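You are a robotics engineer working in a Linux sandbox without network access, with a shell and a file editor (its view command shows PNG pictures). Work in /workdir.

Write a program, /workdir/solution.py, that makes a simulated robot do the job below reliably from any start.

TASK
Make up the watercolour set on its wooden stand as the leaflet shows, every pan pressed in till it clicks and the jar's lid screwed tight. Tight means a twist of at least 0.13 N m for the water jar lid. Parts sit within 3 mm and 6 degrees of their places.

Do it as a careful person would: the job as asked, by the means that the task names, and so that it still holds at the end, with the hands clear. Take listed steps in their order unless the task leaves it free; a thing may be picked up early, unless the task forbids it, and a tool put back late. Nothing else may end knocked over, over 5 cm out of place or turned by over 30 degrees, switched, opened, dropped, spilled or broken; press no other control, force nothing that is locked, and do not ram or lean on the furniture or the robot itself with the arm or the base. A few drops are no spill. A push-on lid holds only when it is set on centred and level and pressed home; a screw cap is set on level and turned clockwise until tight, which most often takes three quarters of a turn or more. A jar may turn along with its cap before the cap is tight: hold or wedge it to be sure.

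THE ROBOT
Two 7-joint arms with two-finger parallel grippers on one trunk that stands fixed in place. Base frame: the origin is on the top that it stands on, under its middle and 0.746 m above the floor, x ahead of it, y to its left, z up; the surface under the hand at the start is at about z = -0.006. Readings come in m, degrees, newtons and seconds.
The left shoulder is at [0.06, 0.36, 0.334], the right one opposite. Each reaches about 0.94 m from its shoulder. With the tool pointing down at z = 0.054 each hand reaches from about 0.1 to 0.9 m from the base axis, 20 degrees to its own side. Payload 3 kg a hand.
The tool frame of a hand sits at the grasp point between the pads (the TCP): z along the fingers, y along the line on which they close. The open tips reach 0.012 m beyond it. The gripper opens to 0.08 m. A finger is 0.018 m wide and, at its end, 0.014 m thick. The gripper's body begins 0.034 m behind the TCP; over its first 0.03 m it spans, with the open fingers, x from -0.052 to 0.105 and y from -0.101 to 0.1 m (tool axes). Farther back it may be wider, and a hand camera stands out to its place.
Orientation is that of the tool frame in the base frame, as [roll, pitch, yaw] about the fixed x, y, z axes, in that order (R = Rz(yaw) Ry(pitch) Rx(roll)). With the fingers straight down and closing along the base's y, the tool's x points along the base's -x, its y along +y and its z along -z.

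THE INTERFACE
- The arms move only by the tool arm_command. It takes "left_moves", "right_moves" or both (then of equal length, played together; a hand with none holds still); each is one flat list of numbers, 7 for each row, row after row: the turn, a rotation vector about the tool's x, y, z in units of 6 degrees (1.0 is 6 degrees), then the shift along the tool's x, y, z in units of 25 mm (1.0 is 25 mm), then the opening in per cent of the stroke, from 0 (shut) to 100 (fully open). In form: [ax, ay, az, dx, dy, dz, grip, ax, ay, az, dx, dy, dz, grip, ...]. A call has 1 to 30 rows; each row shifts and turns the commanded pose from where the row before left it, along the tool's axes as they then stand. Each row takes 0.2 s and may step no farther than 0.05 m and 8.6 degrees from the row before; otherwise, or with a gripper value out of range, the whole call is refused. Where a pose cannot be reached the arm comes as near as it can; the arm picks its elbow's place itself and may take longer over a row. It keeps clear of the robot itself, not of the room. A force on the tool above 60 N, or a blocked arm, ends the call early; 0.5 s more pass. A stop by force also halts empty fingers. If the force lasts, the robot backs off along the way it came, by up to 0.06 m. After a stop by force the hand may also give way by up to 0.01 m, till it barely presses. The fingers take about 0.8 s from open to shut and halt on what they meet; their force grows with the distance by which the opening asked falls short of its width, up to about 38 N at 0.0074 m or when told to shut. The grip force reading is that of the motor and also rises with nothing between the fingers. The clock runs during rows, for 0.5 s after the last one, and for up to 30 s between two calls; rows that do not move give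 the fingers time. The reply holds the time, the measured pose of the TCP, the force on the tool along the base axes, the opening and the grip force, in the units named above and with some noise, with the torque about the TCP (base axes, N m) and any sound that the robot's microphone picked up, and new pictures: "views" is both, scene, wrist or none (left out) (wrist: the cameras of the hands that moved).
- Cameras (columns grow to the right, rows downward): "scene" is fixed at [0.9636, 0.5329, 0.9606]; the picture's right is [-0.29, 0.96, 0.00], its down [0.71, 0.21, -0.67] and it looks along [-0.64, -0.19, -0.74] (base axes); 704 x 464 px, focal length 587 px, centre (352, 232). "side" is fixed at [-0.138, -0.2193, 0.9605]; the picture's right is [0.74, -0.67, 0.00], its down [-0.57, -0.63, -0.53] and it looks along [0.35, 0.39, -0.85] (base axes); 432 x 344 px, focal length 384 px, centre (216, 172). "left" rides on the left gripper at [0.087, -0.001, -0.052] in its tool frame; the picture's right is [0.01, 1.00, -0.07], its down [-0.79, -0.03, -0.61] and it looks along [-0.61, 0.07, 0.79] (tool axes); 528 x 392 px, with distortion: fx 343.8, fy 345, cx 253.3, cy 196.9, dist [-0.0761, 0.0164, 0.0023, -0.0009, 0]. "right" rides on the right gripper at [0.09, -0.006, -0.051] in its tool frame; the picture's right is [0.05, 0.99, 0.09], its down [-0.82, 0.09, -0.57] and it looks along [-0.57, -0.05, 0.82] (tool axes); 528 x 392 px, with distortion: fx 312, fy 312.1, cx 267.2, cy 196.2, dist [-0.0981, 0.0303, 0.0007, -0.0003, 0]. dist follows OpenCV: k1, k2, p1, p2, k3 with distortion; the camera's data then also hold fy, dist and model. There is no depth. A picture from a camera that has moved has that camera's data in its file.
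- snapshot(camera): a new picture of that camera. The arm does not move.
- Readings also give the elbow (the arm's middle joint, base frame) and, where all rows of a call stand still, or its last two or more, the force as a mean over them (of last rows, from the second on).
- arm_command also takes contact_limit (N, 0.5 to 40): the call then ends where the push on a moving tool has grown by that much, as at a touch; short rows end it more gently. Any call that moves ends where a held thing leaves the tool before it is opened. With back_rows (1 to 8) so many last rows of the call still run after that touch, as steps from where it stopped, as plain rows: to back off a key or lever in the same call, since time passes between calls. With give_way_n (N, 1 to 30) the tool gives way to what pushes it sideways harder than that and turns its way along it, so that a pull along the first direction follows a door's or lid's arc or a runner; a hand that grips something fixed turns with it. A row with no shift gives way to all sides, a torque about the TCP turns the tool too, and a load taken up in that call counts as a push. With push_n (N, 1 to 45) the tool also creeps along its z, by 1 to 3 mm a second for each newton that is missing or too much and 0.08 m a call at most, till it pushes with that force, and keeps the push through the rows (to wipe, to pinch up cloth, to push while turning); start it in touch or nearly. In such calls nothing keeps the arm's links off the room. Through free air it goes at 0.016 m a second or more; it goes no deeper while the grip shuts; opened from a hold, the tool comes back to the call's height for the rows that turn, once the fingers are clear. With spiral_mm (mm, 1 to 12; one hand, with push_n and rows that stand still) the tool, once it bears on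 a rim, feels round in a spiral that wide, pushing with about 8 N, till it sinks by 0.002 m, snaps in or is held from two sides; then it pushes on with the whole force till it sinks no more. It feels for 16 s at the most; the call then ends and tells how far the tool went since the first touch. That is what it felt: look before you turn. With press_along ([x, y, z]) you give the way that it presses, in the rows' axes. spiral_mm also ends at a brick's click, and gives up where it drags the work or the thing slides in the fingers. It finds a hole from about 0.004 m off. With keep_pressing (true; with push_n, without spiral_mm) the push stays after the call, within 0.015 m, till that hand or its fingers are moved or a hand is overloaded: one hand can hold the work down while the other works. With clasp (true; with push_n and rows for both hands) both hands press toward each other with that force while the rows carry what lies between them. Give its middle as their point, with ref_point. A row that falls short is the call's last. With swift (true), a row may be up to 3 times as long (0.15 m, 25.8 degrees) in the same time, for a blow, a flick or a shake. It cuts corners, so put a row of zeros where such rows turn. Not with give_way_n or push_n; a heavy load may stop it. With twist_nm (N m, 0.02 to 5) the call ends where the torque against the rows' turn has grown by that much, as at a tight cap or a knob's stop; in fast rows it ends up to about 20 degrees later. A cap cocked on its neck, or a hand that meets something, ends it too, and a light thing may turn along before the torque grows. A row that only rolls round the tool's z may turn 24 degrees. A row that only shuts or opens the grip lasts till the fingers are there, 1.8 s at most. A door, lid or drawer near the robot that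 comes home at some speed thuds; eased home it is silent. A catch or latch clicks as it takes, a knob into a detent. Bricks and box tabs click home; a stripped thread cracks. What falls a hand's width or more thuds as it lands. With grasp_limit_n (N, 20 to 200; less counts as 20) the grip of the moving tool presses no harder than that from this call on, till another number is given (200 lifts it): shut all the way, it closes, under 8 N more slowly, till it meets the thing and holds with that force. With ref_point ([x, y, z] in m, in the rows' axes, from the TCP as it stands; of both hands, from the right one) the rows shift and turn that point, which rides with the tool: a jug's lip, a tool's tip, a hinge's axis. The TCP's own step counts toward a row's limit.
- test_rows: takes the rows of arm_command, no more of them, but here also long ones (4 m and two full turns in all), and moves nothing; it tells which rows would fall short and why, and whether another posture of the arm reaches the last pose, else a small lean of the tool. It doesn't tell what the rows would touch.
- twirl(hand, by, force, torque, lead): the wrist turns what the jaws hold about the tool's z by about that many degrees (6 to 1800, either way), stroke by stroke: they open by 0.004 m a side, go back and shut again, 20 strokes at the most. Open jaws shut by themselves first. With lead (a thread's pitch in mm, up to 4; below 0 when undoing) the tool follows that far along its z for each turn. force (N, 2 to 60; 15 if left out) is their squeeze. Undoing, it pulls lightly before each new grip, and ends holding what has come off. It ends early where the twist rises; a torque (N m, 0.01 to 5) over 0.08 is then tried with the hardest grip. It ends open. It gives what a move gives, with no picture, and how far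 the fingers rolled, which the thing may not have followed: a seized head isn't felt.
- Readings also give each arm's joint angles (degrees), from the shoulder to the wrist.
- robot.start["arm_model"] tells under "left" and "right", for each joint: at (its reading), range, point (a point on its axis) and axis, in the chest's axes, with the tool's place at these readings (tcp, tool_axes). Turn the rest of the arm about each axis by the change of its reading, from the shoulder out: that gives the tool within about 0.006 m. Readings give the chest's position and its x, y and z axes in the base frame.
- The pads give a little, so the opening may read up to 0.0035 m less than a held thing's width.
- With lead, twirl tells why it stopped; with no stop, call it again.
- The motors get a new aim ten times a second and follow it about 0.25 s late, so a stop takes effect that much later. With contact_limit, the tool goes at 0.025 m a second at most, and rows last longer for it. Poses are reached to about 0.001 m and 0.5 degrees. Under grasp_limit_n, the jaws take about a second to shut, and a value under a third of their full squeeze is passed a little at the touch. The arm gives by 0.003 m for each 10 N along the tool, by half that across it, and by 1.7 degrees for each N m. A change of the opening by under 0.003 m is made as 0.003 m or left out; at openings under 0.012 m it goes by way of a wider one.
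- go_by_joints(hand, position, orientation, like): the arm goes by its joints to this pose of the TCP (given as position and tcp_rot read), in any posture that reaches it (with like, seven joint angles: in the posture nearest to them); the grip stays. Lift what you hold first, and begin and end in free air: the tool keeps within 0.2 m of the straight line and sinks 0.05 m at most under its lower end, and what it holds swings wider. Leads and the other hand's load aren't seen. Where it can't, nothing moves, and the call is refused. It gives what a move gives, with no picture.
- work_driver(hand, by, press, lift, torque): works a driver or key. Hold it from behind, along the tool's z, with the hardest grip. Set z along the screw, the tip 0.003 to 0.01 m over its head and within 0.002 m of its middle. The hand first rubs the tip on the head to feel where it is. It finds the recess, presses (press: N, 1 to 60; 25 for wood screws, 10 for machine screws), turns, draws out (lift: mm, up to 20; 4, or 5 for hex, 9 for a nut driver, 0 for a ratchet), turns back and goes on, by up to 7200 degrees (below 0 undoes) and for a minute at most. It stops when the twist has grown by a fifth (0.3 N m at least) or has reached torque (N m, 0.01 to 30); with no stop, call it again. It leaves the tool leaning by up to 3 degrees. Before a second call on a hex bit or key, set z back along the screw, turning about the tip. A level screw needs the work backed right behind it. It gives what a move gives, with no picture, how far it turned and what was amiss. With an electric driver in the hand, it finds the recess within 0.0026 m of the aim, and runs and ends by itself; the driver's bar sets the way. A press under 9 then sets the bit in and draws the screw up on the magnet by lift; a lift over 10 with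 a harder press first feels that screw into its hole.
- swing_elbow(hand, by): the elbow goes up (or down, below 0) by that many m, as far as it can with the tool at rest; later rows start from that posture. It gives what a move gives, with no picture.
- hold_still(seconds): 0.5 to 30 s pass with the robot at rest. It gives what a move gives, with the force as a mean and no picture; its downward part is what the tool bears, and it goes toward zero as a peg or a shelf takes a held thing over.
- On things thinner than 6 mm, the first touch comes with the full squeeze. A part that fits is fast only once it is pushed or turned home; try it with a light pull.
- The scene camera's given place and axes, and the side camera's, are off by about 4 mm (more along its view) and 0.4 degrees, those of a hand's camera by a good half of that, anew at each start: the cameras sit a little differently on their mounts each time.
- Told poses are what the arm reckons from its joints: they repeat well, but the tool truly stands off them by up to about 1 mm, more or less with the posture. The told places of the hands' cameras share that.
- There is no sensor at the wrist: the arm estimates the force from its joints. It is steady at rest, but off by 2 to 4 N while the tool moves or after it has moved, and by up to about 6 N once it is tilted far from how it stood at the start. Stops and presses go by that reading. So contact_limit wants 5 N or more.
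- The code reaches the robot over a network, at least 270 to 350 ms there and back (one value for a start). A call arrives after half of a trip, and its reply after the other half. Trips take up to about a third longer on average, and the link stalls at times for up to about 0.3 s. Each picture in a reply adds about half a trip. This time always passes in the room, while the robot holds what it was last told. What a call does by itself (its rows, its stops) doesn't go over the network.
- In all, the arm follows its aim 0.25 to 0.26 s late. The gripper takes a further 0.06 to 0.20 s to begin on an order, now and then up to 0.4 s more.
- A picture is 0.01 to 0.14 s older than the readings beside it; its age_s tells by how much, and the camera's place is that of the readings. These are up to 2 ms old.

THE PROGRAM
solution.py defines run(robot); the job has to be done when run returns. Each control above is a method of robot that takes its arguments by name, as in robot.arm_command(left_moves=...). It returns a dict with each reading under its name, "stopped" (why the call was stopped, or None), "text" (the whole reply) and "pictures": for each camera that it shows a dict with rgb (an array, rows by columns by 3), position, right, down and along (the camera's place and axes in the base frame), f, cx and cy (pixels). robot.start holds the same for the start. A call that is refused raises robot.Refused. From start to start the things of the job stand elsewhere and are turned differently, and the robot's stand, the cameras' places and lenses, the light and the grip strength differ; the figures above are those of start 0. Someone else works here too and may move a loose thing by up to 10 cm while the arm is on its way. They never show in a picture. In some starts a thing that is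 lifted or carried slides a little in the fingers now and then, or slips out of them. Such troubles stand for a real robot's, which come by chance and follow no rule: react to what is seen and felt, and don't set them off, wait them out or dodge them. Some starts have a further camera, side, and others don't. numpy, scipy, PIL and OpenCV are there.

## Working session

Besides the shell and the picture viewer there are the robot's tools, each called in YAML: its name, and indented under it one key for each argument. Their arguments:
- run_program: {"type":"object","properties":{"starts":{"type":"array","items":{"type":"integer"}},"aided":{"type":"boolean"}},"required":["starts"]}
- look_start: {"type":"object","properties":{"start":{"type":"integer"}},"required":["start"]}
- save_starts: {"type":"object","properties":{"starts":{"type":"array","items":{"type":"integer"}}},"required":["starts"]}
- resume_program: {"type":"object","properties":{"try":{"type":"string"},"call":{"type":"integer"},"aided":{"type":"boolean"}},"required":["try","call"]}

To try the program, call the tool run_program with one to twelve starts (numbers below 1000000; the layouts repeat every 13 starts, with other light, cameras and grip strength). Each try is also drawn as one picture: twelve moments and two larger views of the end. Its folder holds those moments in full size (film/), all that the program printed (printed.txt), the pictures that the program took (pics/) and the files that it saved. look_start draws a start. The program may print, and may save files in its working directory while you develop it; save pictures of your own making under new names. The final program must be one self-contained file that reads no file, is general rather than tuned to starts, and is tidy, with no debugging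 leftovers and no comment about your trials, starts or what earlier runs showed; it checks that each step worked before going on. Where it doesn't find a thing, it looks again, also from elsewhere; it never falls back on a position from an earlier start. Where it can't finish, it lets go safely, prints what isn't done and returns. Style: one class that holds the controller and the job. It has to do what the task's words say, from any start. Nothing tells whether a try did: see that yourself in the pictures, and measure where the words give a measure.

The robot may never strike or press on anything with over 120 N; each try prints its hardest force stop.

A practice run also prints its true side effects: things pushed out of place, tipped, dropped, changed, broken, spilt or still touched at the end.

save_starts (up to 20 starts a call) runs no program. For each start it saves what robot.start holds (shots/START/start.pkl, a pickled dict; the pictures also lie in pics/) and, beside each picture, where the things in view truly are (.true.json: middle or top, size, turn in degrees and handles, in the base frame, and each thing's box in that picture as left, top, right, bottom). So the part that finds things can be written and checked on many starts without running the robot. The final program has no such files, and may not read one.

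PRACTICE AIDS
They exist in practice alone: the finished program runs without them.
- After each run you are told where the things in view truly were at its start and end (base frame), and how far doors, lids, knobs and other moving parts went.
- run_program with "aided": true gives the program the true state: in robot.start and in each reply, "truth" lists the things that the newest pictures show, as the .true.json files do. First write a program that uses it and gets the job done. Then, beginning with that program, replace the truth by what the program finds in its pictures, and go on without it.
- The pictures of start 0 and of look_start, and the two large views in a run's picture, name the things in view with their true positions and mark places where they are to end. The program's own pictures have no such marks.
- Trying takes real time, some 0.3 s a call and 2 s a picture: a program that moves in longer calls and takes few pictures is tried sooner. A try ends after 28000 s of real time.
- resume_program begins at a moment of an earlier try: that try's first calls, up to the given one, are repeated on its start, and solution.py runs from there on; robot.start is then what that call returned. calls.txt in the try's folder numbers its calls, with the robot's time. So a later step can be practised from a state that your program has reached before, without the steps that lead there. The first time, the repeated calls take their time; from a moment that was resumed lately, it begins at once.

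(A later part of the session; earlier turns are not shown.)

```bash
cd /workdir && cat src/30_vision.py src/40_models.py src/45_parts.py
```

```text
# ---------------------------------------------------------------- pictures and edge models

# An edge model has one row for each sample: its point, the edge's direction, the normal of the face that shows it,
# the direction of its brighter side (or zeros), and how far a round shaft's outline lies beside the point.
POINT, TANGENT, FACING, BRIGHT, BULGE = slice(0, 3), slice(3, 6), slice(6, 9), slice(9, 12), slice(12, 13)
ANY, UP, DOWN, INWARD, OUTWARD = (0, 0, 0), (0, 0, 1), (0, 0, -1), (-1, 0, 0), (1, 0, 0)


def edge(start, end, count, bright=ANY, facing=UP, bulge=0.0):
    way = np.subtract(end, start)
    shares = 0.06 + 0.88 * (np.arange(count) + 0.5) / count
    return np.array([np.r_[start + share * way, way / norm(way), facing, bright, bulge] for share in shares])


def moved(pose, edges):
    """The edge model in another frame; the pose may also scale it."""
    size = norm(pose[:3, X])
    directions = edges[:, 3:12].reshape(-1, 3, 3) @ pose[:3, :3].T / size
    return np.c_[apply(pose, edges[:, POINT]), directions.reshape(-1, 9), edges[:, BULGE] * size]


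def rectangle(pose, length, width, spacing, bright=ANY, facing=UP):
    """A rectangle's edges in the pose's xy plane."""
    return moved(pose, np.vstack([
        moved(turn(Z, angle), edge((a / 2, -b / 2, 0), (a / 2, b / 2, 0), int(b / spacing) + 1, bright, facing))
        for angle, a, b in ((0, length, width), (90, width, length), (180, length, width), (270, width, length))]))


def circle(pose, radius, count, bright=ANY, facing=UP):
    sample = edge((radius, -1, 0), (radius, 1, 0), 1, bright, facing)
    return np.vstack([moved(pose @ turn(Z, 360 * i / count), sample) for i in range(count)])


def posts(length, width, low, high, count):
    """The upright edges of a box, once for each face that shows them."""
    return np.vstack([edge((x * length / 2, y * width / 2, low), (x * length / 2, y * width / 2, high), count, ANY, facing)
                      for x in (-1, 1) for y in (-1, 1) for facing in ((x, 0, 0), (0, y, 0))])


def shaft(height, profile, spacing):
    """The outline of a round shaft along x, with a profile of (x, radius) pairs."""
    xs, radii = np.transpose(profile)
    return np.vstack([edge((x - 1, 0, height), (x + 1, 0, height), 1, ANY, ANY, sign * np.interp(x, xs, radii))
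                      for x in np.arange(xs[0] + 2, xs[-1], spacing) for sign in (-1, 1)])


def scaling(size):
    return np.diag([size, size, size, 1.0])


def box_corners(low, high):
    return np.array([(x, y, z) for x in (low[X], high[X]) for y in (low[Y], high[Y]) for z in (low[Z], high[Z])], float)


def make_picture(data, side, tool, opening, mount):
    """A hand camera's picture with its pose (eye) and a mask of what the fingers leave free."""
    told = shift(*np.multiply(data['position'], 1000))
    told[:3, :3] = Rotation.from_matrix(np.transpose([data['right'], data['down'], data['along']])).as_matrix()
    rgb = np.asarray(data['rgb'], np.float32)
    picture = Record(rgb=rgb, side=side, tool=tool, told=told, eye=told @ mount, free=np.zeros(rgb.shape[:2], np.uint8),
                     focal=np.array([data['f'], data.get('fy', data['f'])]), centre=np.array([data['cx'], data['cy']]),
                     dist=data.get('dist', np.zeros(5)))
    picture.free[3:-3, 3:-3] = 1
    inner = opening / 2
    for sign in (-1, 1):
        knuckle = box_corners((-10, inner, -10), (10, inner + 15, -8))
        for end in (box_corners((-9, inner, 0), (9, inner + 14, 12)), box_corners((-11, inner, -40), (11, inner + 28, -34))):
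            cover(picture, apply(tool, np.vstack([knuckle, end]) * [1, sign, 1]))
    return picture


def to_pixels(picture, points):
    """Pixels of points given in the camera's frame; those far outside its view come out negative."""
    depth = np.maximum(points[..., Z], 1e-3)
    x, y = points[..., X] / depth, points[..., Y] / depth
    k1, k2, p1, p2, k3 = picture.dist
    r = np.minimum(x * x + y * y, 2.5)
    grow = 1 + r * (k1 + r * (k2 + r * k3))
    bent = np.stack([x * grow + 2 * p1 * x * y + p2 * (r + 2 * x * x), y * grow + p1 * (r + 2 * y * y) + 2 * p2 * x * y], -1)
    return np.where(r[..., None] < 2.5, picture.centre + picture.focal * bent, -1000)


def project(picture, points):
    return to_pixels(picture, apply(inv(picture.eye), points))


def lookup(image, pixels, how=cv2.INTER_LINEAR):
    """The image's values at pixels (n, 2) or (n, m, 2); zero outside it."""
    pixels = np.asarray(pixels, np.float32)
    values = cv2.remap(image, pixels.reshape(len(pixels), -1, 2), None, how)
    return values.reshape(pixels.shape[:-1] + image.shape[2:])


def is_free(picture, pixels):
    return lookup(picture.free, pixels, cv2.INTER_NEAREST) > 0


def cover(picture, points):
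    """Marks the hull of the points as hiding what lies behind it."""
    pixels = project(picture, points)
    pixels = pixels[pixels[:, 0] > -1000]
    if len(pixels):
        hull = cv2.convexHull(np.round(pixels).astype(np.int32))
        cv2.fillConvexPoly(picture.free, hull, 0)
        cv2.polylines(picture.free, [hull], True, 0, 5)


def hidden(points, eye, solids):
    """Which of the points the solids hide from an eye."""
    if not len(solids) or not len(points):
        return np.zeros(len(points), bool)
    shares = np.linspace(0.1, 0.93, 28)[:, None, None] ** 2
    return (distances(points + shares * (eye - points), solids) < 0.5).any((0, 2))


def in_view(picture, edges, solids=()):
    """The samples of a model, given in the camera's frame, as they show: points, pixels, normals, visibility."""
    beside = np.cross(edges[:, TANGENT], edges[:, POINT])
    points = edges[:, POINT] + edges[:, BULGE] * beside / norm(beside, axis=1, keepdims=True)
    pixels = to_pixels(picture, points)
    along = to_pixels(picture, points + 0.1 * edges[:, TANGENT]) - pixels
    normals = along[:, ::-1] * [1, -1] / np.maximum(norm(along, axis=1, keepdims=True), 1e-9)
    facing = (edges[:, FACING] * points).sum(1) <= -0.25 * norm(points, axis=1) * norm(edges[:, FACING], axis=1)
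    shown = facing & is_free(picture, pixels)
    shown[shown] = ~hidden(apply(picture.eye, points[shown]), picture.eye[:3, 3], solids)
    return Record(points=points, bulge=points - edges[:, POINT], pixels=pixels, normals=normals, facing=facing, shown=shown)


def match_edges(picture, edges, reach, solids):
    """Finds for each sample the best edge within reach pixels across it."""
    view = in_view(picture, edges, solids)
    steps = np.arange(-reach - 3, reach + 3.01, 1 / 3)
    across = view.pixels[:, None] + steps[:, None] * view.normals[:, None]
    along = view.normals[:, None, ::-1] * [-1, 1]
    profile = np.mean([lookup(picture.rgb, across + offset * along) for offset in range(-2, 3)], 0)
    slope = 3 * gaussian_filter1d(profile, 2, axis=1, order=1)
    strength = norm(slope, axis=2) * np.sqrt(130 / (profile.mean(2) + 20))
    brighter = ((to_pixels(picture, view.points + 0.1 * edges[:, BRIGHT]) - view.pixels) * view.normals).sum(1)
    peaks = (strength >= np.roll(strength, 1, 1)) & (strength >= np.roll(strength, -1, 1)) & (np.abs(steps) <= reach)
    peaks &= (slope.sum(2) * np.sign(brighter)[:, None] >= 0) & is_free(picture, across)
    merit = peaks * np.sqrt(strength) * np.exp(-0.5 * (steps / reach) ** 2)
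    rows, best = np.arange(len(edges)), merit.argmax(1).clip(1, len(steps) - 2)
    before, top, after = (strength[rows, best + i] for i in (-1, 0, 1))
    offset = steps[best] + ((before - after) / np.minimum(before - 2 * top + after, -1e-6)).clip(-1, 1) / 6
    view.found = view.pixels + offset[:, None] * view.normals
    view.evidence = view.shown[:, None] * peaks * np.clip((strength - 3) / 6, 0, 1)
    view.weights = view.evidence[rows, best]
    return view


def vote(evidence, slopes):
    """The change of parameters that puts most samples on an edge, from the evidence across each and its slopes."""
    random = np.random.default_rng(0)
    draws = 1.3 * random.normal(size=(6000, slopes.shape[1]))
    fine = 1 / np.maximum(np.sqrt((slopes ** 2).mean(0)), 1.5)
    for blur in (4, 2.5, 2):
        smooth = gaussian_filter1d(evidence, blur, axis=1) * blur * 2.5
        columns = np.rint(3 * draws @ slopes.T + evidence.shape[1] // 2).astype(int).clip(0, evidence.shape[1] - 1)
        scores = smooth[np.arange(len(slopes)), columns].sum(1) - 0.005 * len(slopes) * (draws ** 2).sum(1)
        best = draws[np.argsort(-scores)[:60]]
        draws = np.vstack([best, np.repeat(best, 25, 0) + 0.7 * fine * random.normal(size=(1500, len(fine)))])
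    return best[0]


def fit_edges(pictures, place, spread, reaches, solids=(), voting=False):
    """Fits parameters, each starting at zero and known to within its spread, so that a model meets the edges.

    place(parameters, picture) gives the model in that camera's frame. Edges are looked for within each of the reaches
    in turn; with voting, the first one is searched as a whole. The result holds the parameters, the share of the shown
    samples that lie on an edge (quality), and the number and the share of the samples that show.
    """
    spread = np.asarray(spread, float)
    values = np.zeros(len(spread))

    def misses(values):
        parts = []
        for picture, view in zip(pictures, views):
            points = place(values * spread, picture)[:, POINT] + view.bulge
            parts.append(((to_pixels(picture, points) - view.found) * view.normals).sum(1))
        return np.concatenate(parts)[shown]

    for reach in reaches:
        views = [match_edges(picture, place(values * spread, picture), reach, solids) for picture in pictures]
        shown = np.concatenate([view.shown for view in views])
        if not shown.any():
            return Record(values=0 * spread, count=0, shown=0.0, quality=0.0)
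        weights = np.concatenate([view.weights for view in views])[shown]
        start = misses(values)
        slopes = np.transpose([(misses(values + 1e-3 * unit) - start) / 1e-3 for unit in np.eye(len(values))])
        if voting:
            values, voting = vote(np.vstack([view.evidence for view in views])[shown], slopes), False
            continue
        change = np.zeros(len(values))
        for tolerance in np.geomspace(reach, max(reach / 6, 0.4), 5):
            trust = weights / (1 + ((start + slopes @ change) / tolerance) ** 2) / 0.6 ** 2
            change = -np.linalg.solve((slopes.T * trust) @ slopes + np.eye(len(values)), (slopes.T * trust) @ start + values)
        values = values + change
    leeway = np.maximum(170 / np.concatenate([view.points[:, Z] for view in views])[shown], 1)
    return Record(values=values * spread, count=shown.sum(), shown=shown.sum() / sum(view.facing.sum() for view in views),
                  quality=np.mean(weights * (np.abs(misses(values)) < leeway)))


def plane_view(picture, plane, half, step):
    """The picture laid flat on a plane, half (x, y) around its origin: the colours, and where they are valid."""
    xs, ys = (np.arange(-int(extent / step), int(extent / step) + 1) * step for extent in half)
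    grid = np.stack([*np.meshgrid(xs, ys), np.zeros((len(ys), len(xs)))], -1)
    pixels = project(picture, grid @ plane[:3, :3].T + plane[:3, 3])
    return lookup(picture.rgb, pixels), is_free(picture, pixels)


def scan(picture, outline, plane, half, step, angles, count):
    """The poses on a plane at which a flat outline fits the picture's edges best, as (score, pose) pairs."""
    margin = int(norm(outline[:, :2], axis=1).max() / step) + 2
    colours, valid = plane_view(picture, plane, np.add(half, margin * step), step)
    colours = cv2.GaussianBlur(np.sqrt(colours + 20), (0, 0), 0.8)
    across, down = (cv2.Sobel(colours, -1, i, 1 - i, scale=1 / 8) for i in (1, 0))
    energy = (across ** 2 + down ** 2).sum(2) + 0.25 ** 2
    valid = cv2.erode(valid.astype(np.uint8), np.ones((5, 5), np.uint8))
    straight, slanted = valid * (across ** 2 - down ** 2).sum(2) / energy, valid * 2 * (across * down).sum(2) / energy
    maps = [(-np.cos(twice) * straight - np.sin(twice) * slanted).astype(np.float32)
            for twice in np.arange(24) * np.pi / 12]
    rows, columns = np.subtract(valid.shape, 2 * margin)
    best, best_angle = np.zeros((2, rows, columns), np.float32)
    for angle in angles:
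        score = np.zeros_like(best)
        for x, y, _, tx, ty in moved(turn(Z, angle), outline)[:, :5]:
            row, column = margin + round(y / step), margin + round(x / step)
            score += maps[round(np.arctan2(ty, tx) / np.pi * 24) % 24][row:row + rows, column:column + columns]
        best_angle[score > best] = angle
        best = np.maximum(best, score)
    peaks = np.argwhere((best == cv2.dilate(best, np.ones((7, 7), np.uint8))) & (best > 0.25 * len(outline)))
    return [(best[row, column] / len(outline),
             plane @ shift((column - columns // 2) * step, (row - rows // 2) * step) @ turn(Z, float(best_angle[row, column])))
            for row, column in sorted(peaks, key=lambda peak: -best[tuple(peak)])[:count]]


def colours_at(picture, points, solids=()):
    """The colours at those of the points that show."""
    pixels = project(picture, points)
    return lookup(picture.rgb, pixels)[is_free(picture, pixels) & ~hidden(points, picture.eye[:3, 3], solids)]


# ---------------------------------------------------------------- the set, at its nominal size

# The stand's frame lies in the middle of its top face: x toward the dishes' end, y toward the brush rests.
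BOARD, BOARD_HEIGHT, WELL_DEPTH = (310, 200), 17.0, 5.0
PAN_WELLS = [[(-132 + 26.5 * i, y) for i in range(6)] for y in (-12, -68)]  # in the order of the leaflet's steps
PAN_ORDER = [1, 5, 0, 2, 3, 4, *range(6, 12)]  # the two by the rests are held by their long sides, so they go in first
ERASER_WELL, DISH_WELLS, JAR_WELL = (50, -40), [(116, -67), (116, -5)], (116, 63)
NOTCHES, NOTCH_FLOOR = [(-60, 82.5), (-60, 57), (-60, 31.5)], 8.0
RESTS, REST_HALF = [(-110, 57.2, 7), (-10, 57.2, 7)], (4, 38.8, 7)
STAND_EDGES = np.vstack(
    [rectangle(shift(*well), 21.8, 32.8, 8, OUTWARD) for row in PAN_WELLS for well in row]
    + [circle(shift(*well), 24.6, 24, OUTWARD) for well in DISH_WELLS]
    + [rectangle(shift(*ERASER_WELL), 23.2, 53.2, 7, OUTWARD), rectangle(shift(*JAR_WELL), 43.1, 43.1, 7, OUTWARD),
       rectangle(np.eye(4), *BOARD, 9)])
TRAY_FLOOR, RACK_FLOOR, LID_FLOOR = 7.0, 15.0, 32.0
TABLE_TINT = (0.97, 1.0, 1.03)

# The easel's frame lies on the table under the middle of the leaflet's lower edge.
SHEET_SIZE, SHEET = (411, 294), shift(z=6) @ turn(X, 60) @ shift(y=147)
PLAN = SHEET @ shift(123.3, -84.8) @ scaling(134 / BOARD[X])  # the stand's frame in the drawing "from above"
PLAN_EDGES = rectangle(np.eye(4), *BOARD, 15, OUTWARD)
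EASEL_EDGES = np.vstack([rectangle(SHEET, *SHEET_SIZE, 15), moved(PLAN, PLAN_EDGES)])


def spots(xs, ys, z):
    return np.array([(x, y, z) for x in xs for y in ys], float)


def find_stand(pictures):
    """The stand's pose and its size against the nominal one, or None."""
    guesses = []
    for picture in pictures:
        eye = picture.eye
        plane = shift(*(eye[:3, 3] + eye[:3, Z] * (BOARD_HEIGHT - 5 - eye[Z, 3]) / eye[Z, Z]))
        for size in (0.95, 1.0, 1.05, 1.1):
            outline = moved(scaling(size), STAND_EDGES[1::4])
            guesses += [(score, pose, size, picture)
                        for score, pose in scan(picture, outline, plane, (330, 330), 4, range(0, 360, 3), 1)]
    for _, pose, size, picture in sorted(guesses, key=lambda guess: -guess[0])[:6]:
        for shown, spread, reaches in (([picture], [6, 6, 0.1, 0, 0, 2, 0.03], (6, 4, 2)),
                                       (pictures, [6, 6, 8, 0, 0, 2, 0.03], (5, 4, 3))):
            fit = fit_edges(shown, lambda v, p: moved(inv(p.eye) @ pose @ to_pose(v) @ scaling(size + v[6]), STAND_EDGES),
                            spread, reaches)
            pose, size = pose @ to_pose(fit.values), size + fit.values[6]
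            if len(shown) == 1 and fit.quality < 0.65:
                break
        else:
            return pose, size
    return None


def find_easel(pictures, stand, table):
    """The easel's pose (with its size), looked for behind the stand by the leaflet's white margin, or None."""
    margin, beyond = (rectangle(SHEET, SHEET_SIZE[X] + more, SHEET_SIZE[Y] + more, 45)[:, POINT] for more in (-16, 20))
    beyond = np.vstack([beyond[beyond[:, Z] < 200], apply(PLAN, spots((-145, 30, 80), (-40, 15), 0))])
    behind = shift(z=table - stand[Z, 3]) @ stand
    places = np.concatenate([behind @ shift(x, y) @ turn(Z, np.arange(-27, 28, 3))
                             for x in range(-220, 201, 12) for y in range(100, 370, 10)])

    def whiteness(points):
        total, count = 0, 3
        for picture in pictures:
            pixels = project(picture, points)
            total += lookup((np.clip(picture.rgb.min(2) / 200, 0, 1) - 0.7) * picture.free, pixels).sum(1)
            count += is_free(picture, pixels).sum(1)
        return total / count

    fits = []
    for size in (0.88, 0.95, 1.02, 1.09, 1.16):
        guesses = places @ scaling(size)
        for pose in guesses[np.argsort(whiteness(apply(guesses, beyond)) - whiteness(apply(guesses, margin)))[:4]]:
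            fit = fit_edges(pictures, lambda v, p: moved(inv(p.eye) @ pose @ to_pose(v) @ scaling(1 + v[6]), EASEL_EDGES),
                            [10, 10, 1, 0.3, 0, 3, 0.03], (12, 8, 5, 3, 2))
            fits.append((fit.quality, pose @ to_pose(fit.values) @ scaling(1 + fit.values[6])))
    quality, pose = max(fits, key=lambda fit: fit[0])
    return pose if quality > 0.4 else None


# ---------------------------------------------------------------- the loose parts

def make_kind(name, extent, outline, foot, edges, paint, symmetry, tips, floor=0.0):
    """A kind of part, described standing on z = 0 and kept in a frame at its middle.

    Its top's outline and its foot serve to find it, the edges to locate it from close by and the paint spots to
    tell its colour. It is the same again after a turn by symmetry. The fingertips hold it down to the height tips,
    and it is first looked for on a floor that high above the table.
    """
    middle = shift(z=-extent[Z] / 2)
    return Record(name=name, half=np.divide(extent, 2), outline=moved(middle, outline), paint=apply(middle, paint),
                  contour=moved(middle, np.vstack([outline] + foot)), edges=moved(middle, np.vstack(edges)),
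                  symmetry=symmetry, round=symmetry < 90, long=symmetry == 360, tips=tips, floor=floor)


def make_stick(name, profile, paint_end):
    ends = [edge((x, -2, 4.5), (x, 2, 4.5), 3) for x in (profile[0][0], paint_end)]
    return make_kind(name, (184, 9, 9), np.vstack([shaft(4.5, profile, 9)] + ends), [],
                     [shaft(4.5, profile, 4), moved(shift(z=4.1), ends[1]), moved(shift(z=profile[0][1] - 0.5), ends[0])],
                     spots(range(-80, 51, 5), (-1, 1), 5), 360, 0.5, RACK_FLOOR)


SKYLINE = (-0.9, 0, 0.44)  # the facing of a top edge that only shows against the background
PAN_SHELL = [rectangle(shift(z=13.6), 21.3, 32.4, 2.5, INWARD), rectangle(shift(z=0.8), 21, 32, 4, ANY, OUTWARD),
             posts(21, 32, 2, 12, 2)]
PAN_PAINT = [rectangle(shift(z=14.2), 18.6, 29.8, 4, OUTWARD, (0.7, 0, 0.7)),
             rectangle(shift(z=5.3), 21.3, 32.4, 4, DOWN, OUTWARD)]
PAN, WHITE_PAN = (make_kind(
    'pan', (21, 32, 14.5), rectangle(shift(z=14), 20, 31, 4, ANY, SKYLINE),
    [rectangle(shift(z=5.3), 21.3, 32.4, 4, ANY, OUTWARD)], edges,
    spots((-6, 0, 6), range(-10, 11, 5), 14.3), 180, 6.5, TRAY_FLOOR) for edges in (PAN_SHELL + PAN_PAINT, PAN_SHELL))
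ERASER = make_kind(
    'eraser', (22, 52, 16), rectangle(shift(z=15.3), 21.5, 51.5, 4), [],
    [rectangle(shift(z=15.3), 21.5, 51.5, 3), rectangle(shift(z=0.8), 22, 52, 4, ANY, OUTWARD), posts(21.5, 51.5, 2, 14, 2)],
    spots((-6, 0, 6), range(-21, 22, 7), 16), 180, 6.5)
DISH = make_kind(
    'dish', (48.2, 48.2, 18), circle(shift(z=17.6), 24.2, 40, INWARD), [],
    [circle(shift(z=17.6), 24.2, 48, INWARD), circle(shift(z=0.5), 24, 36, UP, OUTWARD)],
    spots(range(-14, 15, 7), range(-14, 15, 7), 17), 18, 7)
JAR = make_kind(
    'jar', (42.2, 42.2, 45), rectangle(shift(z=34.7), 42.2, 42.2, 5, ANY, SKYLINE),
    [rectangle(shift(z=0.5), 42, 42, 5, ANY, OUTWARD), circle(shift(z=45), 12.6, 20, OUTWARD)],
    [rectangle(shift(z=34.7), 42.2, 42.2, 5), circle(shift(z=45), 16, 24, INWARD), circle(shift(z=45), 12.6, 24, OUTWARD),
     rectangle(shift(z=0.5), 42, 42, 5, ANY, OUTWARD), posts(42, 42, 2, 33, 4)],
    np.vstack([spots((-16, 16), (-16, 16), 35), circle(shift(z=42), 16, 12)[:, POINT]]), 90, 20)
LID = make_kind(
    'lid', (40, 40, 12.3), circle(shift(z=12.3), 19.6, 36, ANY, SKYLINE), [circle(shift(z=0.3), 20.2, 36, DOWN, OUTWARD)],
    [circle(shift(z=12.3), 19.6, 60, ANY, SKYLINE), circle(shift(z=0.3), 20.2, 60, DOWN, OUTWARD)],
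    spots(range(-12, 13, 6), range(-12, 13, 6), 12.3), 18, 2.5)
PENCIL = make_stick('pencil', [(-84.8, 4.4), (67, 4.4), (87, 0.5)], 67.2)
WASH_BRUSH = make_stick('wash brush', [(-88, 2.6), (-62, 4.5), (55, 4.5), (74, 3.5), (81, 4.4), (95, 0.5)], 54.5)
ROUND_BRUSH = make_stick('round brush', [(-88, 2.6), (-62, 4.4), (55, 4.4), (72, 2.5), (78, 2.9), (89, 0.5)], 54.5)

COLOURS = {
    'white': (205, 204, 198), 'yellow': (205, 182, 25), 'orange': (215, 105, 30), 'red': (175, 28, 34),
    'pink': (212, 135, 175), 'green': (35, 135, 45), 'blue': (30, 55, 165), 'grey': (130, 130, 134),
    'purple': (98, 45, 150), 'brown': (105, 56, 36), 'teal': (20, 142, 140), 'black': (32, 32, 35),
    'pale pink': (205, 165, 155), 'light blue': (140, 175, 190)}
PRINTED = {  # the pans' colours on the leaflet, against a brightness of 100 for the wood around them
    'white': (201, 189, 171), 'yellow': (201, 141, 29), 'orange': (203, 74, 34), 'red': (151, 27, 39),
    'pink': (203, 87, 117), 'green': (35, 83, 30), 'blue': (32, 48, 127), 'grey': (91, 87, 83),
    'purple': (68, 38, 100), 'brown': (78, 38, 30), 'teal': (28, 105, 93), 'black': (28, 25, 23)}
STICKS = {'yellow': PENCIL, 'blue': WASH_BRUSH, 'red': ROUND_BRUSH}


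def resized(kind, size):
    changes = {name: moved(scaling(size), getattr(kind, name)) for name in ('outline', 'contour', 'edges')}
    changes.update({name: getattr(kind, name) * size for name in ('half', 'paint', 'tips', 'floor')})
    return Record(**{**vars(kind), **changes})


def fit_pose(pictures, edges, pose, spread, solids=()):
    """Fits a model's pose, known to within a spread of shifts and turns along its own axes."""
    distance = min(norm(picture.eye[:3, 3] - pose[:3, 3]) for picture in pictures)
    reach = int(min(900 * max(spread[:3]) / distance, 60)) + 4
    fit = fit_edges(pictures, lambda v, p: moved(inv(p.eye) @ pose @ to_pose(v), edges), spread, (reach, 2, 2), solids, True)
    fit.pose = pose @ to_pose(fit.values)
    return fit


def sightings(picture, kind, floor, count, solids):
    """Where the picture shows something of the kind's shape on a floor of that height, as fits."""
    eye, top = picture.eye, kind.outline[0, Z]
    distance = (floor + kind.half[Z] + top - eye[Z, 3]) / eye[Z, Z]
    plane = shift(*(eye[:3, 3] + eye[:3, Z] * distance)) @ turn(Z, heading_of(eye))
    angles = [0] if kind.round else np.arange(0, min(kind.symmetry, 180), min(6, 0.4 * distance / kind.half.max()))
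    peaks = scan(picture, kind.outline, plane, (0.85 * distance, 0.7 * distance), distance / 280, angles, count)
    spread = (12, 2, 2, 0, 0, 1) if kind.long else (3, 3, 2, 0, 0, 4)
    return [fit_pose([picture], kind.edges if distance < 360 else kind.contour, pose @ shift(z=-top) @ flip, spread, solids)
            for _, pose in peaks for flip in turn(Z, range(0, kind.symmetry, 180))]


def misfit(colours, paint, light, doubt):
    """How unlike a paint most of the colours are, allowing for sheen and for a light that is only roughly known."""
    if not len(colours):
        return np.inf
    gain, sheen, hue = (grid.reshape(-1, 1) for grid in np.meshgrid(
        np.geomspace(0.25, 2.2, 30), np.linspace(0, 150, 11), np.radians(range(-15, 16, 5))))
    tints = Rotation.from_rotvec(hue * np.full(3, 3 ** -0.5)).apply(paint).clip(0)
    looks = np.minimum(np.hypot(gain * tints, sheen), 255)
    costs = (((colours[:, None] - looks) / (6 + 0.04 * looks.max(1, keepdims=True))) ** 2).sum(2)
    costs += ((np.log(gain / light) / doubt) ** 2 + (sheen / gain / 50) ** 2 + (hue / 0.12) ** 2).ravel()
    return np.percentile(costs.min(1), 70)


def saturation(colours):
    return np.median(np.ptp(colours, axis=1) / (colours.max(1) + 10)) if len(colours) else np.nan
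```

```bash
cd /workdir && cat src/60_looking.py; cat exp/logger.py exp/full.py build.py dev.py t6.py ed.py
```

```text
    # ------------------------------------------------------------ looking

    def view(self, target, distance, sides=SIDES, headings=range(0, 360, 30), leans=(12, 0, 28, -15, 45, 65)):
        """A picture of the target from the handiest pose with a free line of sight, or None; earlier leans are preferred."""
        poses = np.array([viewing(target, distance, heading, lean) for lean in leans for heading in headings])
        around = target + spots((-25, 0, 25), (-25, 0, 25), 15)
        costs = np.repeat(0.4 * np.arange(len(leans)), len(headings))
        costs += [20 * hidden(around, (pose @ LENS)[:3, 3], self.fixtures()).mean() for pose in poses]
        costs += crowding(clearance(apply(poses, gripper_points(STROKE)), 0, self.fixtures() + self.low_things()), 15, 40)
        options = []
        for side in sides:
            efforts, starts = self.best_postures(side, poses[:, None])
            options += [(cost + 1.5 * (side != self.side), side, start) for cost, start in zip(costs + efforts, starts) if cost < 20]
        for _, side, posture in sorted(options, key=lambda option: option[0])[:4]:
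            try:
                self.use(side)
                self.travel(posture)
            except RuntimeError:
                continue
            self.opening[side] = STROKE
            return self.take_picture()
        log('NO VIEW', target, distance, len(options))  #D
        return None

    def survey(self):
        """Raises both hands and takes pictures of the table from high above."""
        for self.side in SIDES:
            self.glide(shift(z=max(400 - self.tool()[Z, 3], 0)) @ self.tool(), pace=40)
        self.use('left')
        pictures = [self.view(np.array([x, y * sign, 0]), 460 / np.cos(np.radians(32 - lean)), [side], [heading * sign], [lean])
                    for side, sign in SIDES.items() for x, y, heading, lean in SURVEY]
        return [picture for picture in pictures if picture]

    def look_around(self, middle, distance):
        """Yields pictures of the table, first of the middle and then ever farther from it."""
        middle, places = middle * [1, 1, 0], spots(range(-100, 501, 200), range(-630, 631, 180), 0)
        for target in [middle, *sorted(places, key=lambda place: norm(place - middle))]:
            picture = self.view(target, distance)
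            if picture:
                yield picture

    def discover(self, finder, pictures, name):
        """What the finder makes of the pictures, with more of them taken for as long as it finds nothing."""
        more = self.look_around(np.array([350.0, 0, 0]), 520)
        while (found := finder(pictures[-8:])) is None:
            new = list(islice(more, 3))
            require(new, f'the {name} is not to be seen')
            pictures += new
        return found

    def calibrate(self, pictures, height_spread, size_spread):
        """Fits the stand's pose and size together with how the hand cameras sit, and finds their colour casts."""
        def mount(values, side):
            return self.mount[side] @ to_pose(values[7:13] if side == 'left' else values[13:19])

        def place(values, picture):
            arm_error = shift(*values[19:].reshape(-1, 3)[[other is picture for other in pictures]][0])
            eye = arm_error @ picture.told @ mount(values, picture.side)
            return moved(inv(eye) @ self.stand @ to_pose(values) @ scaling(self.size + values[6]), STAND_EDGES)

        spread = [5, 5, height_spread, 0, 0, 2, size_spread] + [2, 2, 4, 0.25, 0.25, 0.25] * 2 + [0.4] * 3 * len(pictures)
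        fit = fit_edges(pictures, place, spread, (8, 4, 3, 2), self.things()[1:])
        require(fit.quality > SURE, 'the stand cannot be measured')
        self.stand, self.size = self.stand @ to_pose(fit.values), self.size + fit.values[6]
        self.table = self.stand[Z, 3] - BOARD_HEIGHT * self.size
        self.mount = {side: mount(fit.values, side) for side in SIDES}
        for picture in pictures:
            picture.eye = picture.told @ self.mount[picture.side]
        bare = apply(self.stand, rectangle(shift(z=-BOARD_HEIGHT), *np.add(BOARD, 70), 10)[:, POINT])
        for side in SIDES:
            greys = np.vstack([np.ones((0, 3))] + [colours_at(p, bare) + 1 for p in pictures if p.side == side])
            if len(greys):
                self.cast[side] = np.median(greys / greys.mean(1, keepdims=True), 0) / TABLE_TINT
        log('calib', fit.quality, self.stand[:3, 3], heading_of(self.stand), str(round(self.size, 4)), np.abs(fit.values[19:]).max(), *[to_vector(m) for m in self.mount.values()], *self.cast.values())  #D

    def feel_stand(self):
        """The height of the stand's top, felt with the shut fingers on a bare spot."""
        try:
            pose = self.hover_over(self.stand @ shift(45, 25), range(0, 360, 30), (0, 12, -12, 24), 0)
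        except RuntimeError:
            return self.stand[Z, 3]
        self.glide(backed(pose, 7))
        self.glide(backed(pose, -7), pace=1, contact_limit=6)
        height = apply(self.tool(), gripper_points(0))[:, Z].min()
        log('felt', height, self.stand[Z, 3])  #D
        self.withdraw(pose)
        return height if abs(height - self.stand[Z, 3]) < 6 else self.stand[Z, 3]

    def measure_stand(self, side):
        """Calibrates a hand's camera on the stand from close by."""
        pictures = []
        outward = heading_of(shift(*self.stand[:3, 3] - SHOULDER[:3, 3] * [1, -SIDES[side], 1]), 3)
        for x, distance, swing, lean in ((0, 260, 0, 25), (-50, 190, 80, 0), (50, 190, -80, 0)):
            headings = outward + swing + np.array([0, -20, 20])
            picture = self.view((self.stand @ shift(x, -25))[:3, 3], distance, [side], headings, (lean, 12, 35, 50))
            if picture:
                before = self.stand
                self.track_stand(picture, 3)
                pictures = pictures * bool(norm(to_vector(inv(before) @ self.stand)) < 10) + [picture]
        if pictures:
            self.calibrate(pictures, 3, 0.005)
            self.stand[Z, 3] = self.feel_stand()
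            self.calibrate(pictures, 0.1, 0.001)

    def track_stand(self, picture, height_spread=0.4):
        """Brings the stand's pose, and that of the parts on it, up to date with a picture."""
        edges, spread, solids = moved(scaling(self.size), STAND_EDGES), (3, 3, height_spread, 0, 0, 1), self.things()[1:]
        fit = fit_pose([picture], edges, self.stand, spread, solids)
        log('  stand', fit.quality, fit.count, fit.values)  #D
        if fit.quality < SURE:
            plane = shift(*self.stand[:3, 3])
            angles = heading_of(self.stand) + np.arange(-45, 46, 1.5)
            fits = [fit_pose([picture], edges, pose, spread) for _, pose in scan(picture, edges[::2], plane, (140, 140), 2, angles, 4)]
            fit = max(fits + [fit], key=lambda fit: fit.quality * fit.count)
            log('  STAND AGAIN', fit.quality, fit.count, to_vector(inv(self.stand) @ fit.pose))  #D
        for part in self.parts:
            if part.seated:
                part.pose = fit.pose @ inv(self.stand) @ part.pose
        self.stand = fit.pose

    def colours(self, picture, points, solids=()):
        return colours_at(picture, points, solids) / self.cast[picture.side]

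    def read_leaflet(self):
        """Lists the parts in the order of the leaflet's steps, each with the seat that its plan gives it."""
        plan = self.easel @ PLAN
        wells = PAN_WELLS[0] + PAN_WELLS[1]
        for distance, swing in ((240, 0), (240, 25), (240, -25), (310, 0)):
            headings = heading_of(self.easel, Y) + swing + np.array([0, -12, 12])
            picture = self.view(plan[:3, 3], distance, SIDES, headings, (-10, -20, 0, 10))
            if not picture:
                continue
            fit = fit_pose([picture], PLAN_EDGES, plan, (8, 8, 5, 1, 1, 1))
            pans, pan_misfit = self.read_colours(picture, fit.pose, wells, spots((-4, 0, 4), (-9, 0, 9), 0), PRINTED)
            sticks, stick_misfit = self.read_colours(picture, fit.pose, NOTCHES, spots(range(-40, 41, 8), [0], 0), STICKS)
            log('leaflet', fit.quality, fit.values, pans, pan_misfit, sticks, stick_misfit)  #D
            if fit.quality > SURE and max(pan_misfit, stick_misfit) < LIKE:
                break
        else:
            raise RuntimeError('the leaflet cannot be read')

        def add(kind, colour, place, floor=-WELL_DEPTH):
            kind = resized(kind, self.size)
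            seat = shift(*np.multiply(place, self.size), floor * self.size + kind.half[Z])
            likely = self.stand @ (shift(-320) if kind.name == 'pan' else shift(290, -100))
            self.parts.append(Record(name=f'{colour} {kind.name}', kind=kind, colour=colour, seat=seat, pose=likely,
                                     found=False, seated=False, done=False))

        for index in PAN_ORDER:
            add(WHITE_PAN if pans[index] == 'white' else PAN, pans[index], wells[index])
        add(ERASER, 'pale pink', ERASER_WELL)
        for well in DISH_WELLS:
            add(DISH, 'white', well)
        add(JAR, 'light blue', JAR_WELL)
        for colour, notch in zip(sticks, NOTCHES):
            add(STICKS[colour], colour, notch, NOTCH_FLOOR)
        add(LID, 'black', JAR_WELL, LID_FLOOR)

    def read_colours(self, picture, plan, places, patch, names):
        """Which of the colours the plan shows at each of the places, and the worst misfit."""
        costs = []
        for place in places:
            beside = spots(patch[:, X], np.multiply((-1, 1), patch[:, Y].max() + 13), 0)
            paint, wood = (self.colours(picture, apply(plan @ shift(*place), points)) for points in (patch, beside))
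            light = np.median(np.append(wood.mean(1), 100)) / 100
            costs.append([min(misfit(paint / max(light, 0.05), PRINTED[name], 1, 0.2), 1e3) for name in names])
        rows, columns = linear_sum_assignment(costs)
        return [list(names)[column] for column in columns], np.array(costs)[rows, columns].max()

    def misfits(self, parts, picture, pose, solids=()):
        """How unlike each of the parts' paint the picture is at that pose, going by the light on the floor around it."""
        kind = parts[0].kind
        ring = rectangle(shift(z=-kind.half[Z]), *2 * kind.half[:2] + 24, 8)[:, POINT]
        light = max(np.median(np.append(self.colours(picture, apply(pose, ring)).max(1), 130)) / 130, 0.2) ** 0.7
        paint = self.colours(picture, apply(pose, kind.paint), solids)
        costs = np.array([misfit(paint, COLOURS[part.colour], light, 0.35) for part in parts])
        if kind.long:
            butt, neck = (self.colours(picture, apply(pose, spots(np.arange(69, 75) * self.size, [0], 0) * sign), solids)
                          for sign in (-1, 1))
            costs += 10 * (saturation(neck) > 0.8 * saturation(paint)) + 10 * (saturation(butt) < 0.7 * saturation(paint))
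        return costs

    def leads(self, parts, picture):
        """What a picture shows that may be one of the parts, which are of one kind: fits with a cost for each part."""
        kind, fixtures, things = parts[0].kind, self.fixtures(), self.things()
        alike = sum(part.kind.name == kind.name for part in self.parts)
        found = []
        for fit in sightings(picture, kind, self.table + kind.floor, 3 * alike + 8, fixtures):
            if fit.quality > SURE and fit.shown > 0.45 and distances(fit.pose[:3, 3], fixtures + things).min() > 0:
                misfits = self.misfits(parts, picture, fit.pose, fixtures)
                fit.costs = np.where(misfits < LIKE, misfits + 25 * (1 - fit.quality) + 10 * (1 - fit.shown), np.inf)
                found += [fit] * bool(np.isfinite(fit.costs).any())
        return found

    def follow_up(self, parts, pictures):
        """Takes close looks at what the pictures suggest, and shares out what is seen there among the parts."""
        leads = sorted((lead for picture in pictures for lead in self.leads(parts, picture)), key=lambda lead: lead.costs.min())
        seen, chosen, best = [], {}, np.full(len(parts), 40.0)
        for _ in range(6):
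            leads = [lead for lead in leads if (lead.costs < best - 2).any()]
            if not leads:
                break
            first = target = leads[0].pose[:3, 3]
            places = np.array([lead.pose[:3, 3] for lead in leads[:2 * len(parts) - 1]])
            for _ in range(2):
                target = places[norm(places - target, axis=1) < 130].mean(0)
            picture = self.view(target, 210 + 7 * len(parts) + parts[0].kind.half[X] / 2)
            leads = [lead for lead in leads if norm(lead.pose[:3, 3] - first) > 15]
            if not picture:
                continue
            for new in self.leads(parts, picture):
                rivals = [old for old in seen if norm((inv(old.pose) @ new.pose)[:2, 3] / parts[0].kind.half[:2]) < 1.6]
                if all(new.costs.min() < old.costs.min() for old in rivals):
                    seen = [old for old in seen if not any(old is rival for rival in rivals)] + [new]
            costs = np.minimum([fit.costs for fit in seen] + [np.full(len(parts), 40.0)] * len(parts), 100).T
            best = costs[linear_sum_assignment(costs)]
            chosen = {i: seen[k] for i, k in zip(*linear_sum_assignment(costs)) if k < len(seen)}
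            leads = [lead for lead in leads if all(norm((inv(fit.pose) @ lead.pose)[:2, 3] / parts[0].kind.half[:2]) > 1.6
                                                   or fit.shown < 0.9 for fit in seen)]
        for i, fit in chosen.items():
            parts[i].pose, parts[i].found = fit.pose, True
            log('found', parts[i].name, fit.pose[:3, 3], round(heading_of(fit.pose)), 'q', fit.quality, fit.shown, 'cost', fit.costs[i], np.sort(fit.costs)[:2])  #D

    def search(self, parts, pictures):
        """Finds parts of one kind in the pictures or, failing that, in more and more of them."""
        self.follow_up(parts, pictures)
        more = self.look_around(min(parts, key=lambda part: part.found).pose[:3, 3], 340)
        while missing := [part for part in parts if not part.found]:
            picture = next(more, None)
            require(picture, f'the {missing[0].name} is not to be seen')
            pictures.append(picture)
            self.follow_up(missing, [picture])

    def take_stock(self):
        """Finds the stand, the leaflet and all the parts."""
        pictures = self.survey()
        self.stand, self.size = self.discover(find_stand, pictures, 'stand')
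        self.calibrate(pictures, 5, 0.02)
        self.easel = self.discover(lambda some: find_easel(some, self.stand, self.table), pictures, 'leaflet')
        log('easel', (inv(self.stand) @ self.easel)[:3, 3], heading_of(inv(self.stand) @ self.easel), norm(self.easel[:3, X]))  #D
        for side in (self.side, OTHER[self.side]):
            self.measure_stand(side)
        self.read_leaflet()
        for picture in pictures:
            picture.eye = picture.told @ self.mount[picture.side]
        for name in ('pencil', 'wash brush', 'round brush', 'jar', 'dish', 'eraser', 'lid', 'pan'):
            self.search([part for part in self.parts if part.kind.name == name], pictures)
        tray = np.median([part.pose[:2, 3] for part in self.parts if part.kind.name == 'pan'], 0)
        self.bare_spots = [np.r_[part.pose[:2, 3], self.table] for part in self.parts if not part.kind.floor]
        self.bare_spots.append(np.r_[tray, self.table + TRAY_FLOOR * self.size])


import pickle, time, traceback
_LOG = open('log.txt', 'w')
_T0 = time.time()
_SHOTS = []
def log(*a):
    _LOG.write(' '.join(np.array2string(np.asarray(x), precision=2, suppress_small=True, max_line_width=300) if isinstance(x, (np.ndarray, np.floating, float)) else str(x) for x in a) + '\n'); _LOG.flush()
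class Spy:
    def __init__(s, robot):
        s.r = robot; s.start = robot.start; s.Refused = robot.Refused; s.n = 0; s.truth = robot.start.get('truth')
    def __getattr__(s, name):
        def f(**k):
            s.n += 1
            side = k.get('hand') or ('left' if 'left_moves' in k else 'right')
            o = {a: (np.round(b, 3).tolist() if isinstance(b, (list, float)) else b) for a, b in k.items() if not a.endswith('_moves') and a not in ('hand', 'orientation', 'like', 'position')}
            try:
                r = getattr(s.r, name)(**k)
            except s.r.Refused as e:
                log(f'  #{s.n} REFUSED', name, side, np.round(k.get('position', 0), 3), np.round(k.get('like', 0)), e); raise
            x = {a: b for a, b in r.items() if not a.startswith(('left_', 'right_', 'chest', 'stopped in')) and a not in ('text', 'pictures', 'clock', 'truth', 'stops so far') and b is not None and 'allow' not in a}
            if 'clock' in r:
                q = np.array(r[side + '_joint angles'])
                log(f"  #{s.n} {r['clock']:.0f}s/{time.time()-_T0:.0f}", name[:5], side[0], np.array(r[side + '_position']) * 1000, np.round(r[side + '_tcp_rot']), 'F', np.round(r[side + '_contact_force']), 'w', round(r[side + '_gripper_width'] * 1000, 1),
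                    *(['q', q.round(), 'dq', round(np.abs(q - k['like']).max())] if 'like' in k else []), o or '', x or '')
            else: log(f'  #{s.n}', name, o, x)
            if r.get('pictures'):
                s.truth = r.get('truth')
                with open('shots.pkl', 'ab') as fh: pickle.dump(dict(r, n=s.n), fh)
            return r
        return f
def dump(j, name='state.pkl'):
    with open(name, 'ab') as fh: pickle.dump(dict({k: v for k, v in vars(j).items() if k not in ('robot', 'state')}, n=j.robot.n, state={k: v for k, v in j.state.items() if k not in ('pictures', 'text')}), fh)
def run(robot):
    j = WatercolourJob(Spy(robot))
    try: j.run()
    except Exception: log(traceback.format_exc())
    dump(j)
import glob,sys
final='final' in sys.argv
s=''.join(open(f).read() for f in sorted(glob.glob('src/*.py')))
if final: s=''.join(l for l in s.splitlines(True) if '#D' not in l)
else: s+='\n'+open('exp/logger.py').read()+'\n'+open('exp/'+(sys.argv[1] if len(sys.argv)>1 else 'full')+'.py').read()
compile(s,'solution.py','exec');open('solution.py','w').write(s);print(len(s.splitlines()),'lines')
import glob,pickle,json
exec(''.join(open(f).read() for f in sorted(glob.glob('/workdir/src/*.py'))))
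def replies(run):
    out=[]
    with open(f'/workdir/runs/{run}/shots.pkl','rb') as f:
        while True:
            try: r=pickle.load(f)
            except EOFError: return out
            out+=r if isinstance(r,list) else [r]
def toolpose(r,side):
    P=shift(*np.multiply(r[side+'_position'],1000));P[:3,:3]=Rotation.from_euler('xyz',r[side+'_tcp_rot'],degrees=True).as_matrix();return P
def load(run,mount={}):
    out=[]
    for r in replies(run):
        for side,d in r['pictures'].items():
            if side in SIDES:
                p=make_picture(d,side,toolpose(r,side),r[side+'_gripper_width']*1000,mount.get(side,np.eye(4)));p.n=r.get('n');p.truth=r.get('truth');out.append(p)
    return out
def truth(i):
    T={}
    for j in(i%13,i%13+13):
      for f in glob.glob(f'/workdir/shots/{j}/pics/*.true.json'):
        for t in json.load(open(f))['things']:
            T[(t['name'],tuple(np.round(t['centre'],2)) if 'dish' in t['name'] else 0)]=t
    return list(T.values())
def draw(p,edges,size=300,pad=12,solids=(),reach=2):
    v=match_edges(p,moved(inv(p.eye),edges),reach,solids); q=v.pixels[v.shown]
    if not len(q): return np.zeros((size,size,3),np.uint8)
    c=(q.min(0)+q.max(0))/2;k=size/((q.max(0)-q.min(0)).max()+2*pad)
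    im=cv2.warpAffine((255*(p.rgb[...,::-1]/255)**.75*(.6+.4*p.free[...,None])).astype(np.uint8),np.c_[np.eye(2)*k,size/2-k*c],(size,size),flags=2)
    for a,b,w in zip(q,v.found[v.shown],v.weights[v.shown]):
        cv2.circle(im,tuple(np.round((a-c)*k+size/2).astype(int)),1,(0,255,0) if w>.5 and norm(a-b)<1 else (0,0,255),-1)
    return im
def sheet(ims,cols,out='/workdir/v/a.png'):
    H=max(i.shape[0] for i in ims);W=max(i.shape[1] for i in ims)
    M=np.zeros((H*-(-len(ims)//cols),W*cols,3),np.uint8)
    for k,i in enumerate(ims): M[k//cols*H:k//cols*H+i.shape[0],k%cols*W:k%cols*W+i.shape[1]]=i
    cv2.imwrite(out,M)
np.set_printoptions(precision=2,suppress=True,linewidth=200)
def log(*a): print(*a)
def job(run,k=-1):
    """offline job object from a dumped state"""
    S=[]
    with open(f'/workdir/runs/{run}/state.pkl','rb') as f:
        while True:
            try:S.append(pickle.load(f))
            except EOFError:break
    j=WatercolourJob.__new__(WatercolourJob);j.__dict__.update(S[k]);return j
def pic_before(r,P,key,which=0):
    n=open(f'/workdir/runs/{r}/log.txt').readlines()
    k=[i for i,l in enumerate(n) if key in l][which];k=int([l for l in n[:k] if l.startswith('  #') and 'wrist' in l][-1].split()[0][1:]);return [p for p in P if p.n==k][0]
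from dev import *
import sys,time
for r in sys.argv[1:]:
    j=job(r,0);j.balked=[];print('==',r)
    tray = np.median([part.pose[:2, 3] for part in j.parts if part.kind.name == 'pan'], 0)
    j.bare_spots=[np.r_[p.pose[:2,3],j.table] for p in j.parts if not p.kind.floor]+[np.r_[tray,j.table+7]]
    for k,p in enumerate(j.parts):
        p.pose[2,3]=j.table+p.kind.floor+p.kind.half[2]
        if p.kind.round:p.kind.symmetry=18
        for _ in range(3):
            if 2<k<11:break
            t=time.time()
            try:m=j.plan(p)
            except RuntimeError as e: print(e,len(j.grips_at(p,p.pose)),len(j.grips_at(p,j.stand@p.seat)));break
            j.side=m.take.side
            if time.time()-t>4:print('   slow',time.time()-t)
            if m.spot is None:break
            p.pose=m.spot
        p.pose=j.stand@p.seat
def sub(f,*pairs):
    import glob
    f=glob.glob(f'/workdir/src/{f}*')[0];s=open(f).read()
    for a,b in zip(pairs[::2],pairs[1::2]):
        if isinstance(a,tuple):
            i=s.index(a[0]);k=s.index(a[1],i) if a[1] else len(s);s=s[:i]+b+s[k:]
        else:
            assert s.count(a)==1,(s.count(a),a);s=s.replace(a,b)
    open(f,'w').write(s)
```

```bash
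cd /workdir; ls runs | tail -20; ls runs/009_start21
```

```text
002_start1
003_start1
004_start1
005_start1
006_start0
006_start2
006_start5
006_start8
008_start3
008_start8
009_start10
009_start11
009_start12
009_start21
009_start4
009_start6
009_start7
009_start9
calls.txt
film
film.png
log.txt
pics
printed.txt
shots.pkl
solution.py
state.pkl
```

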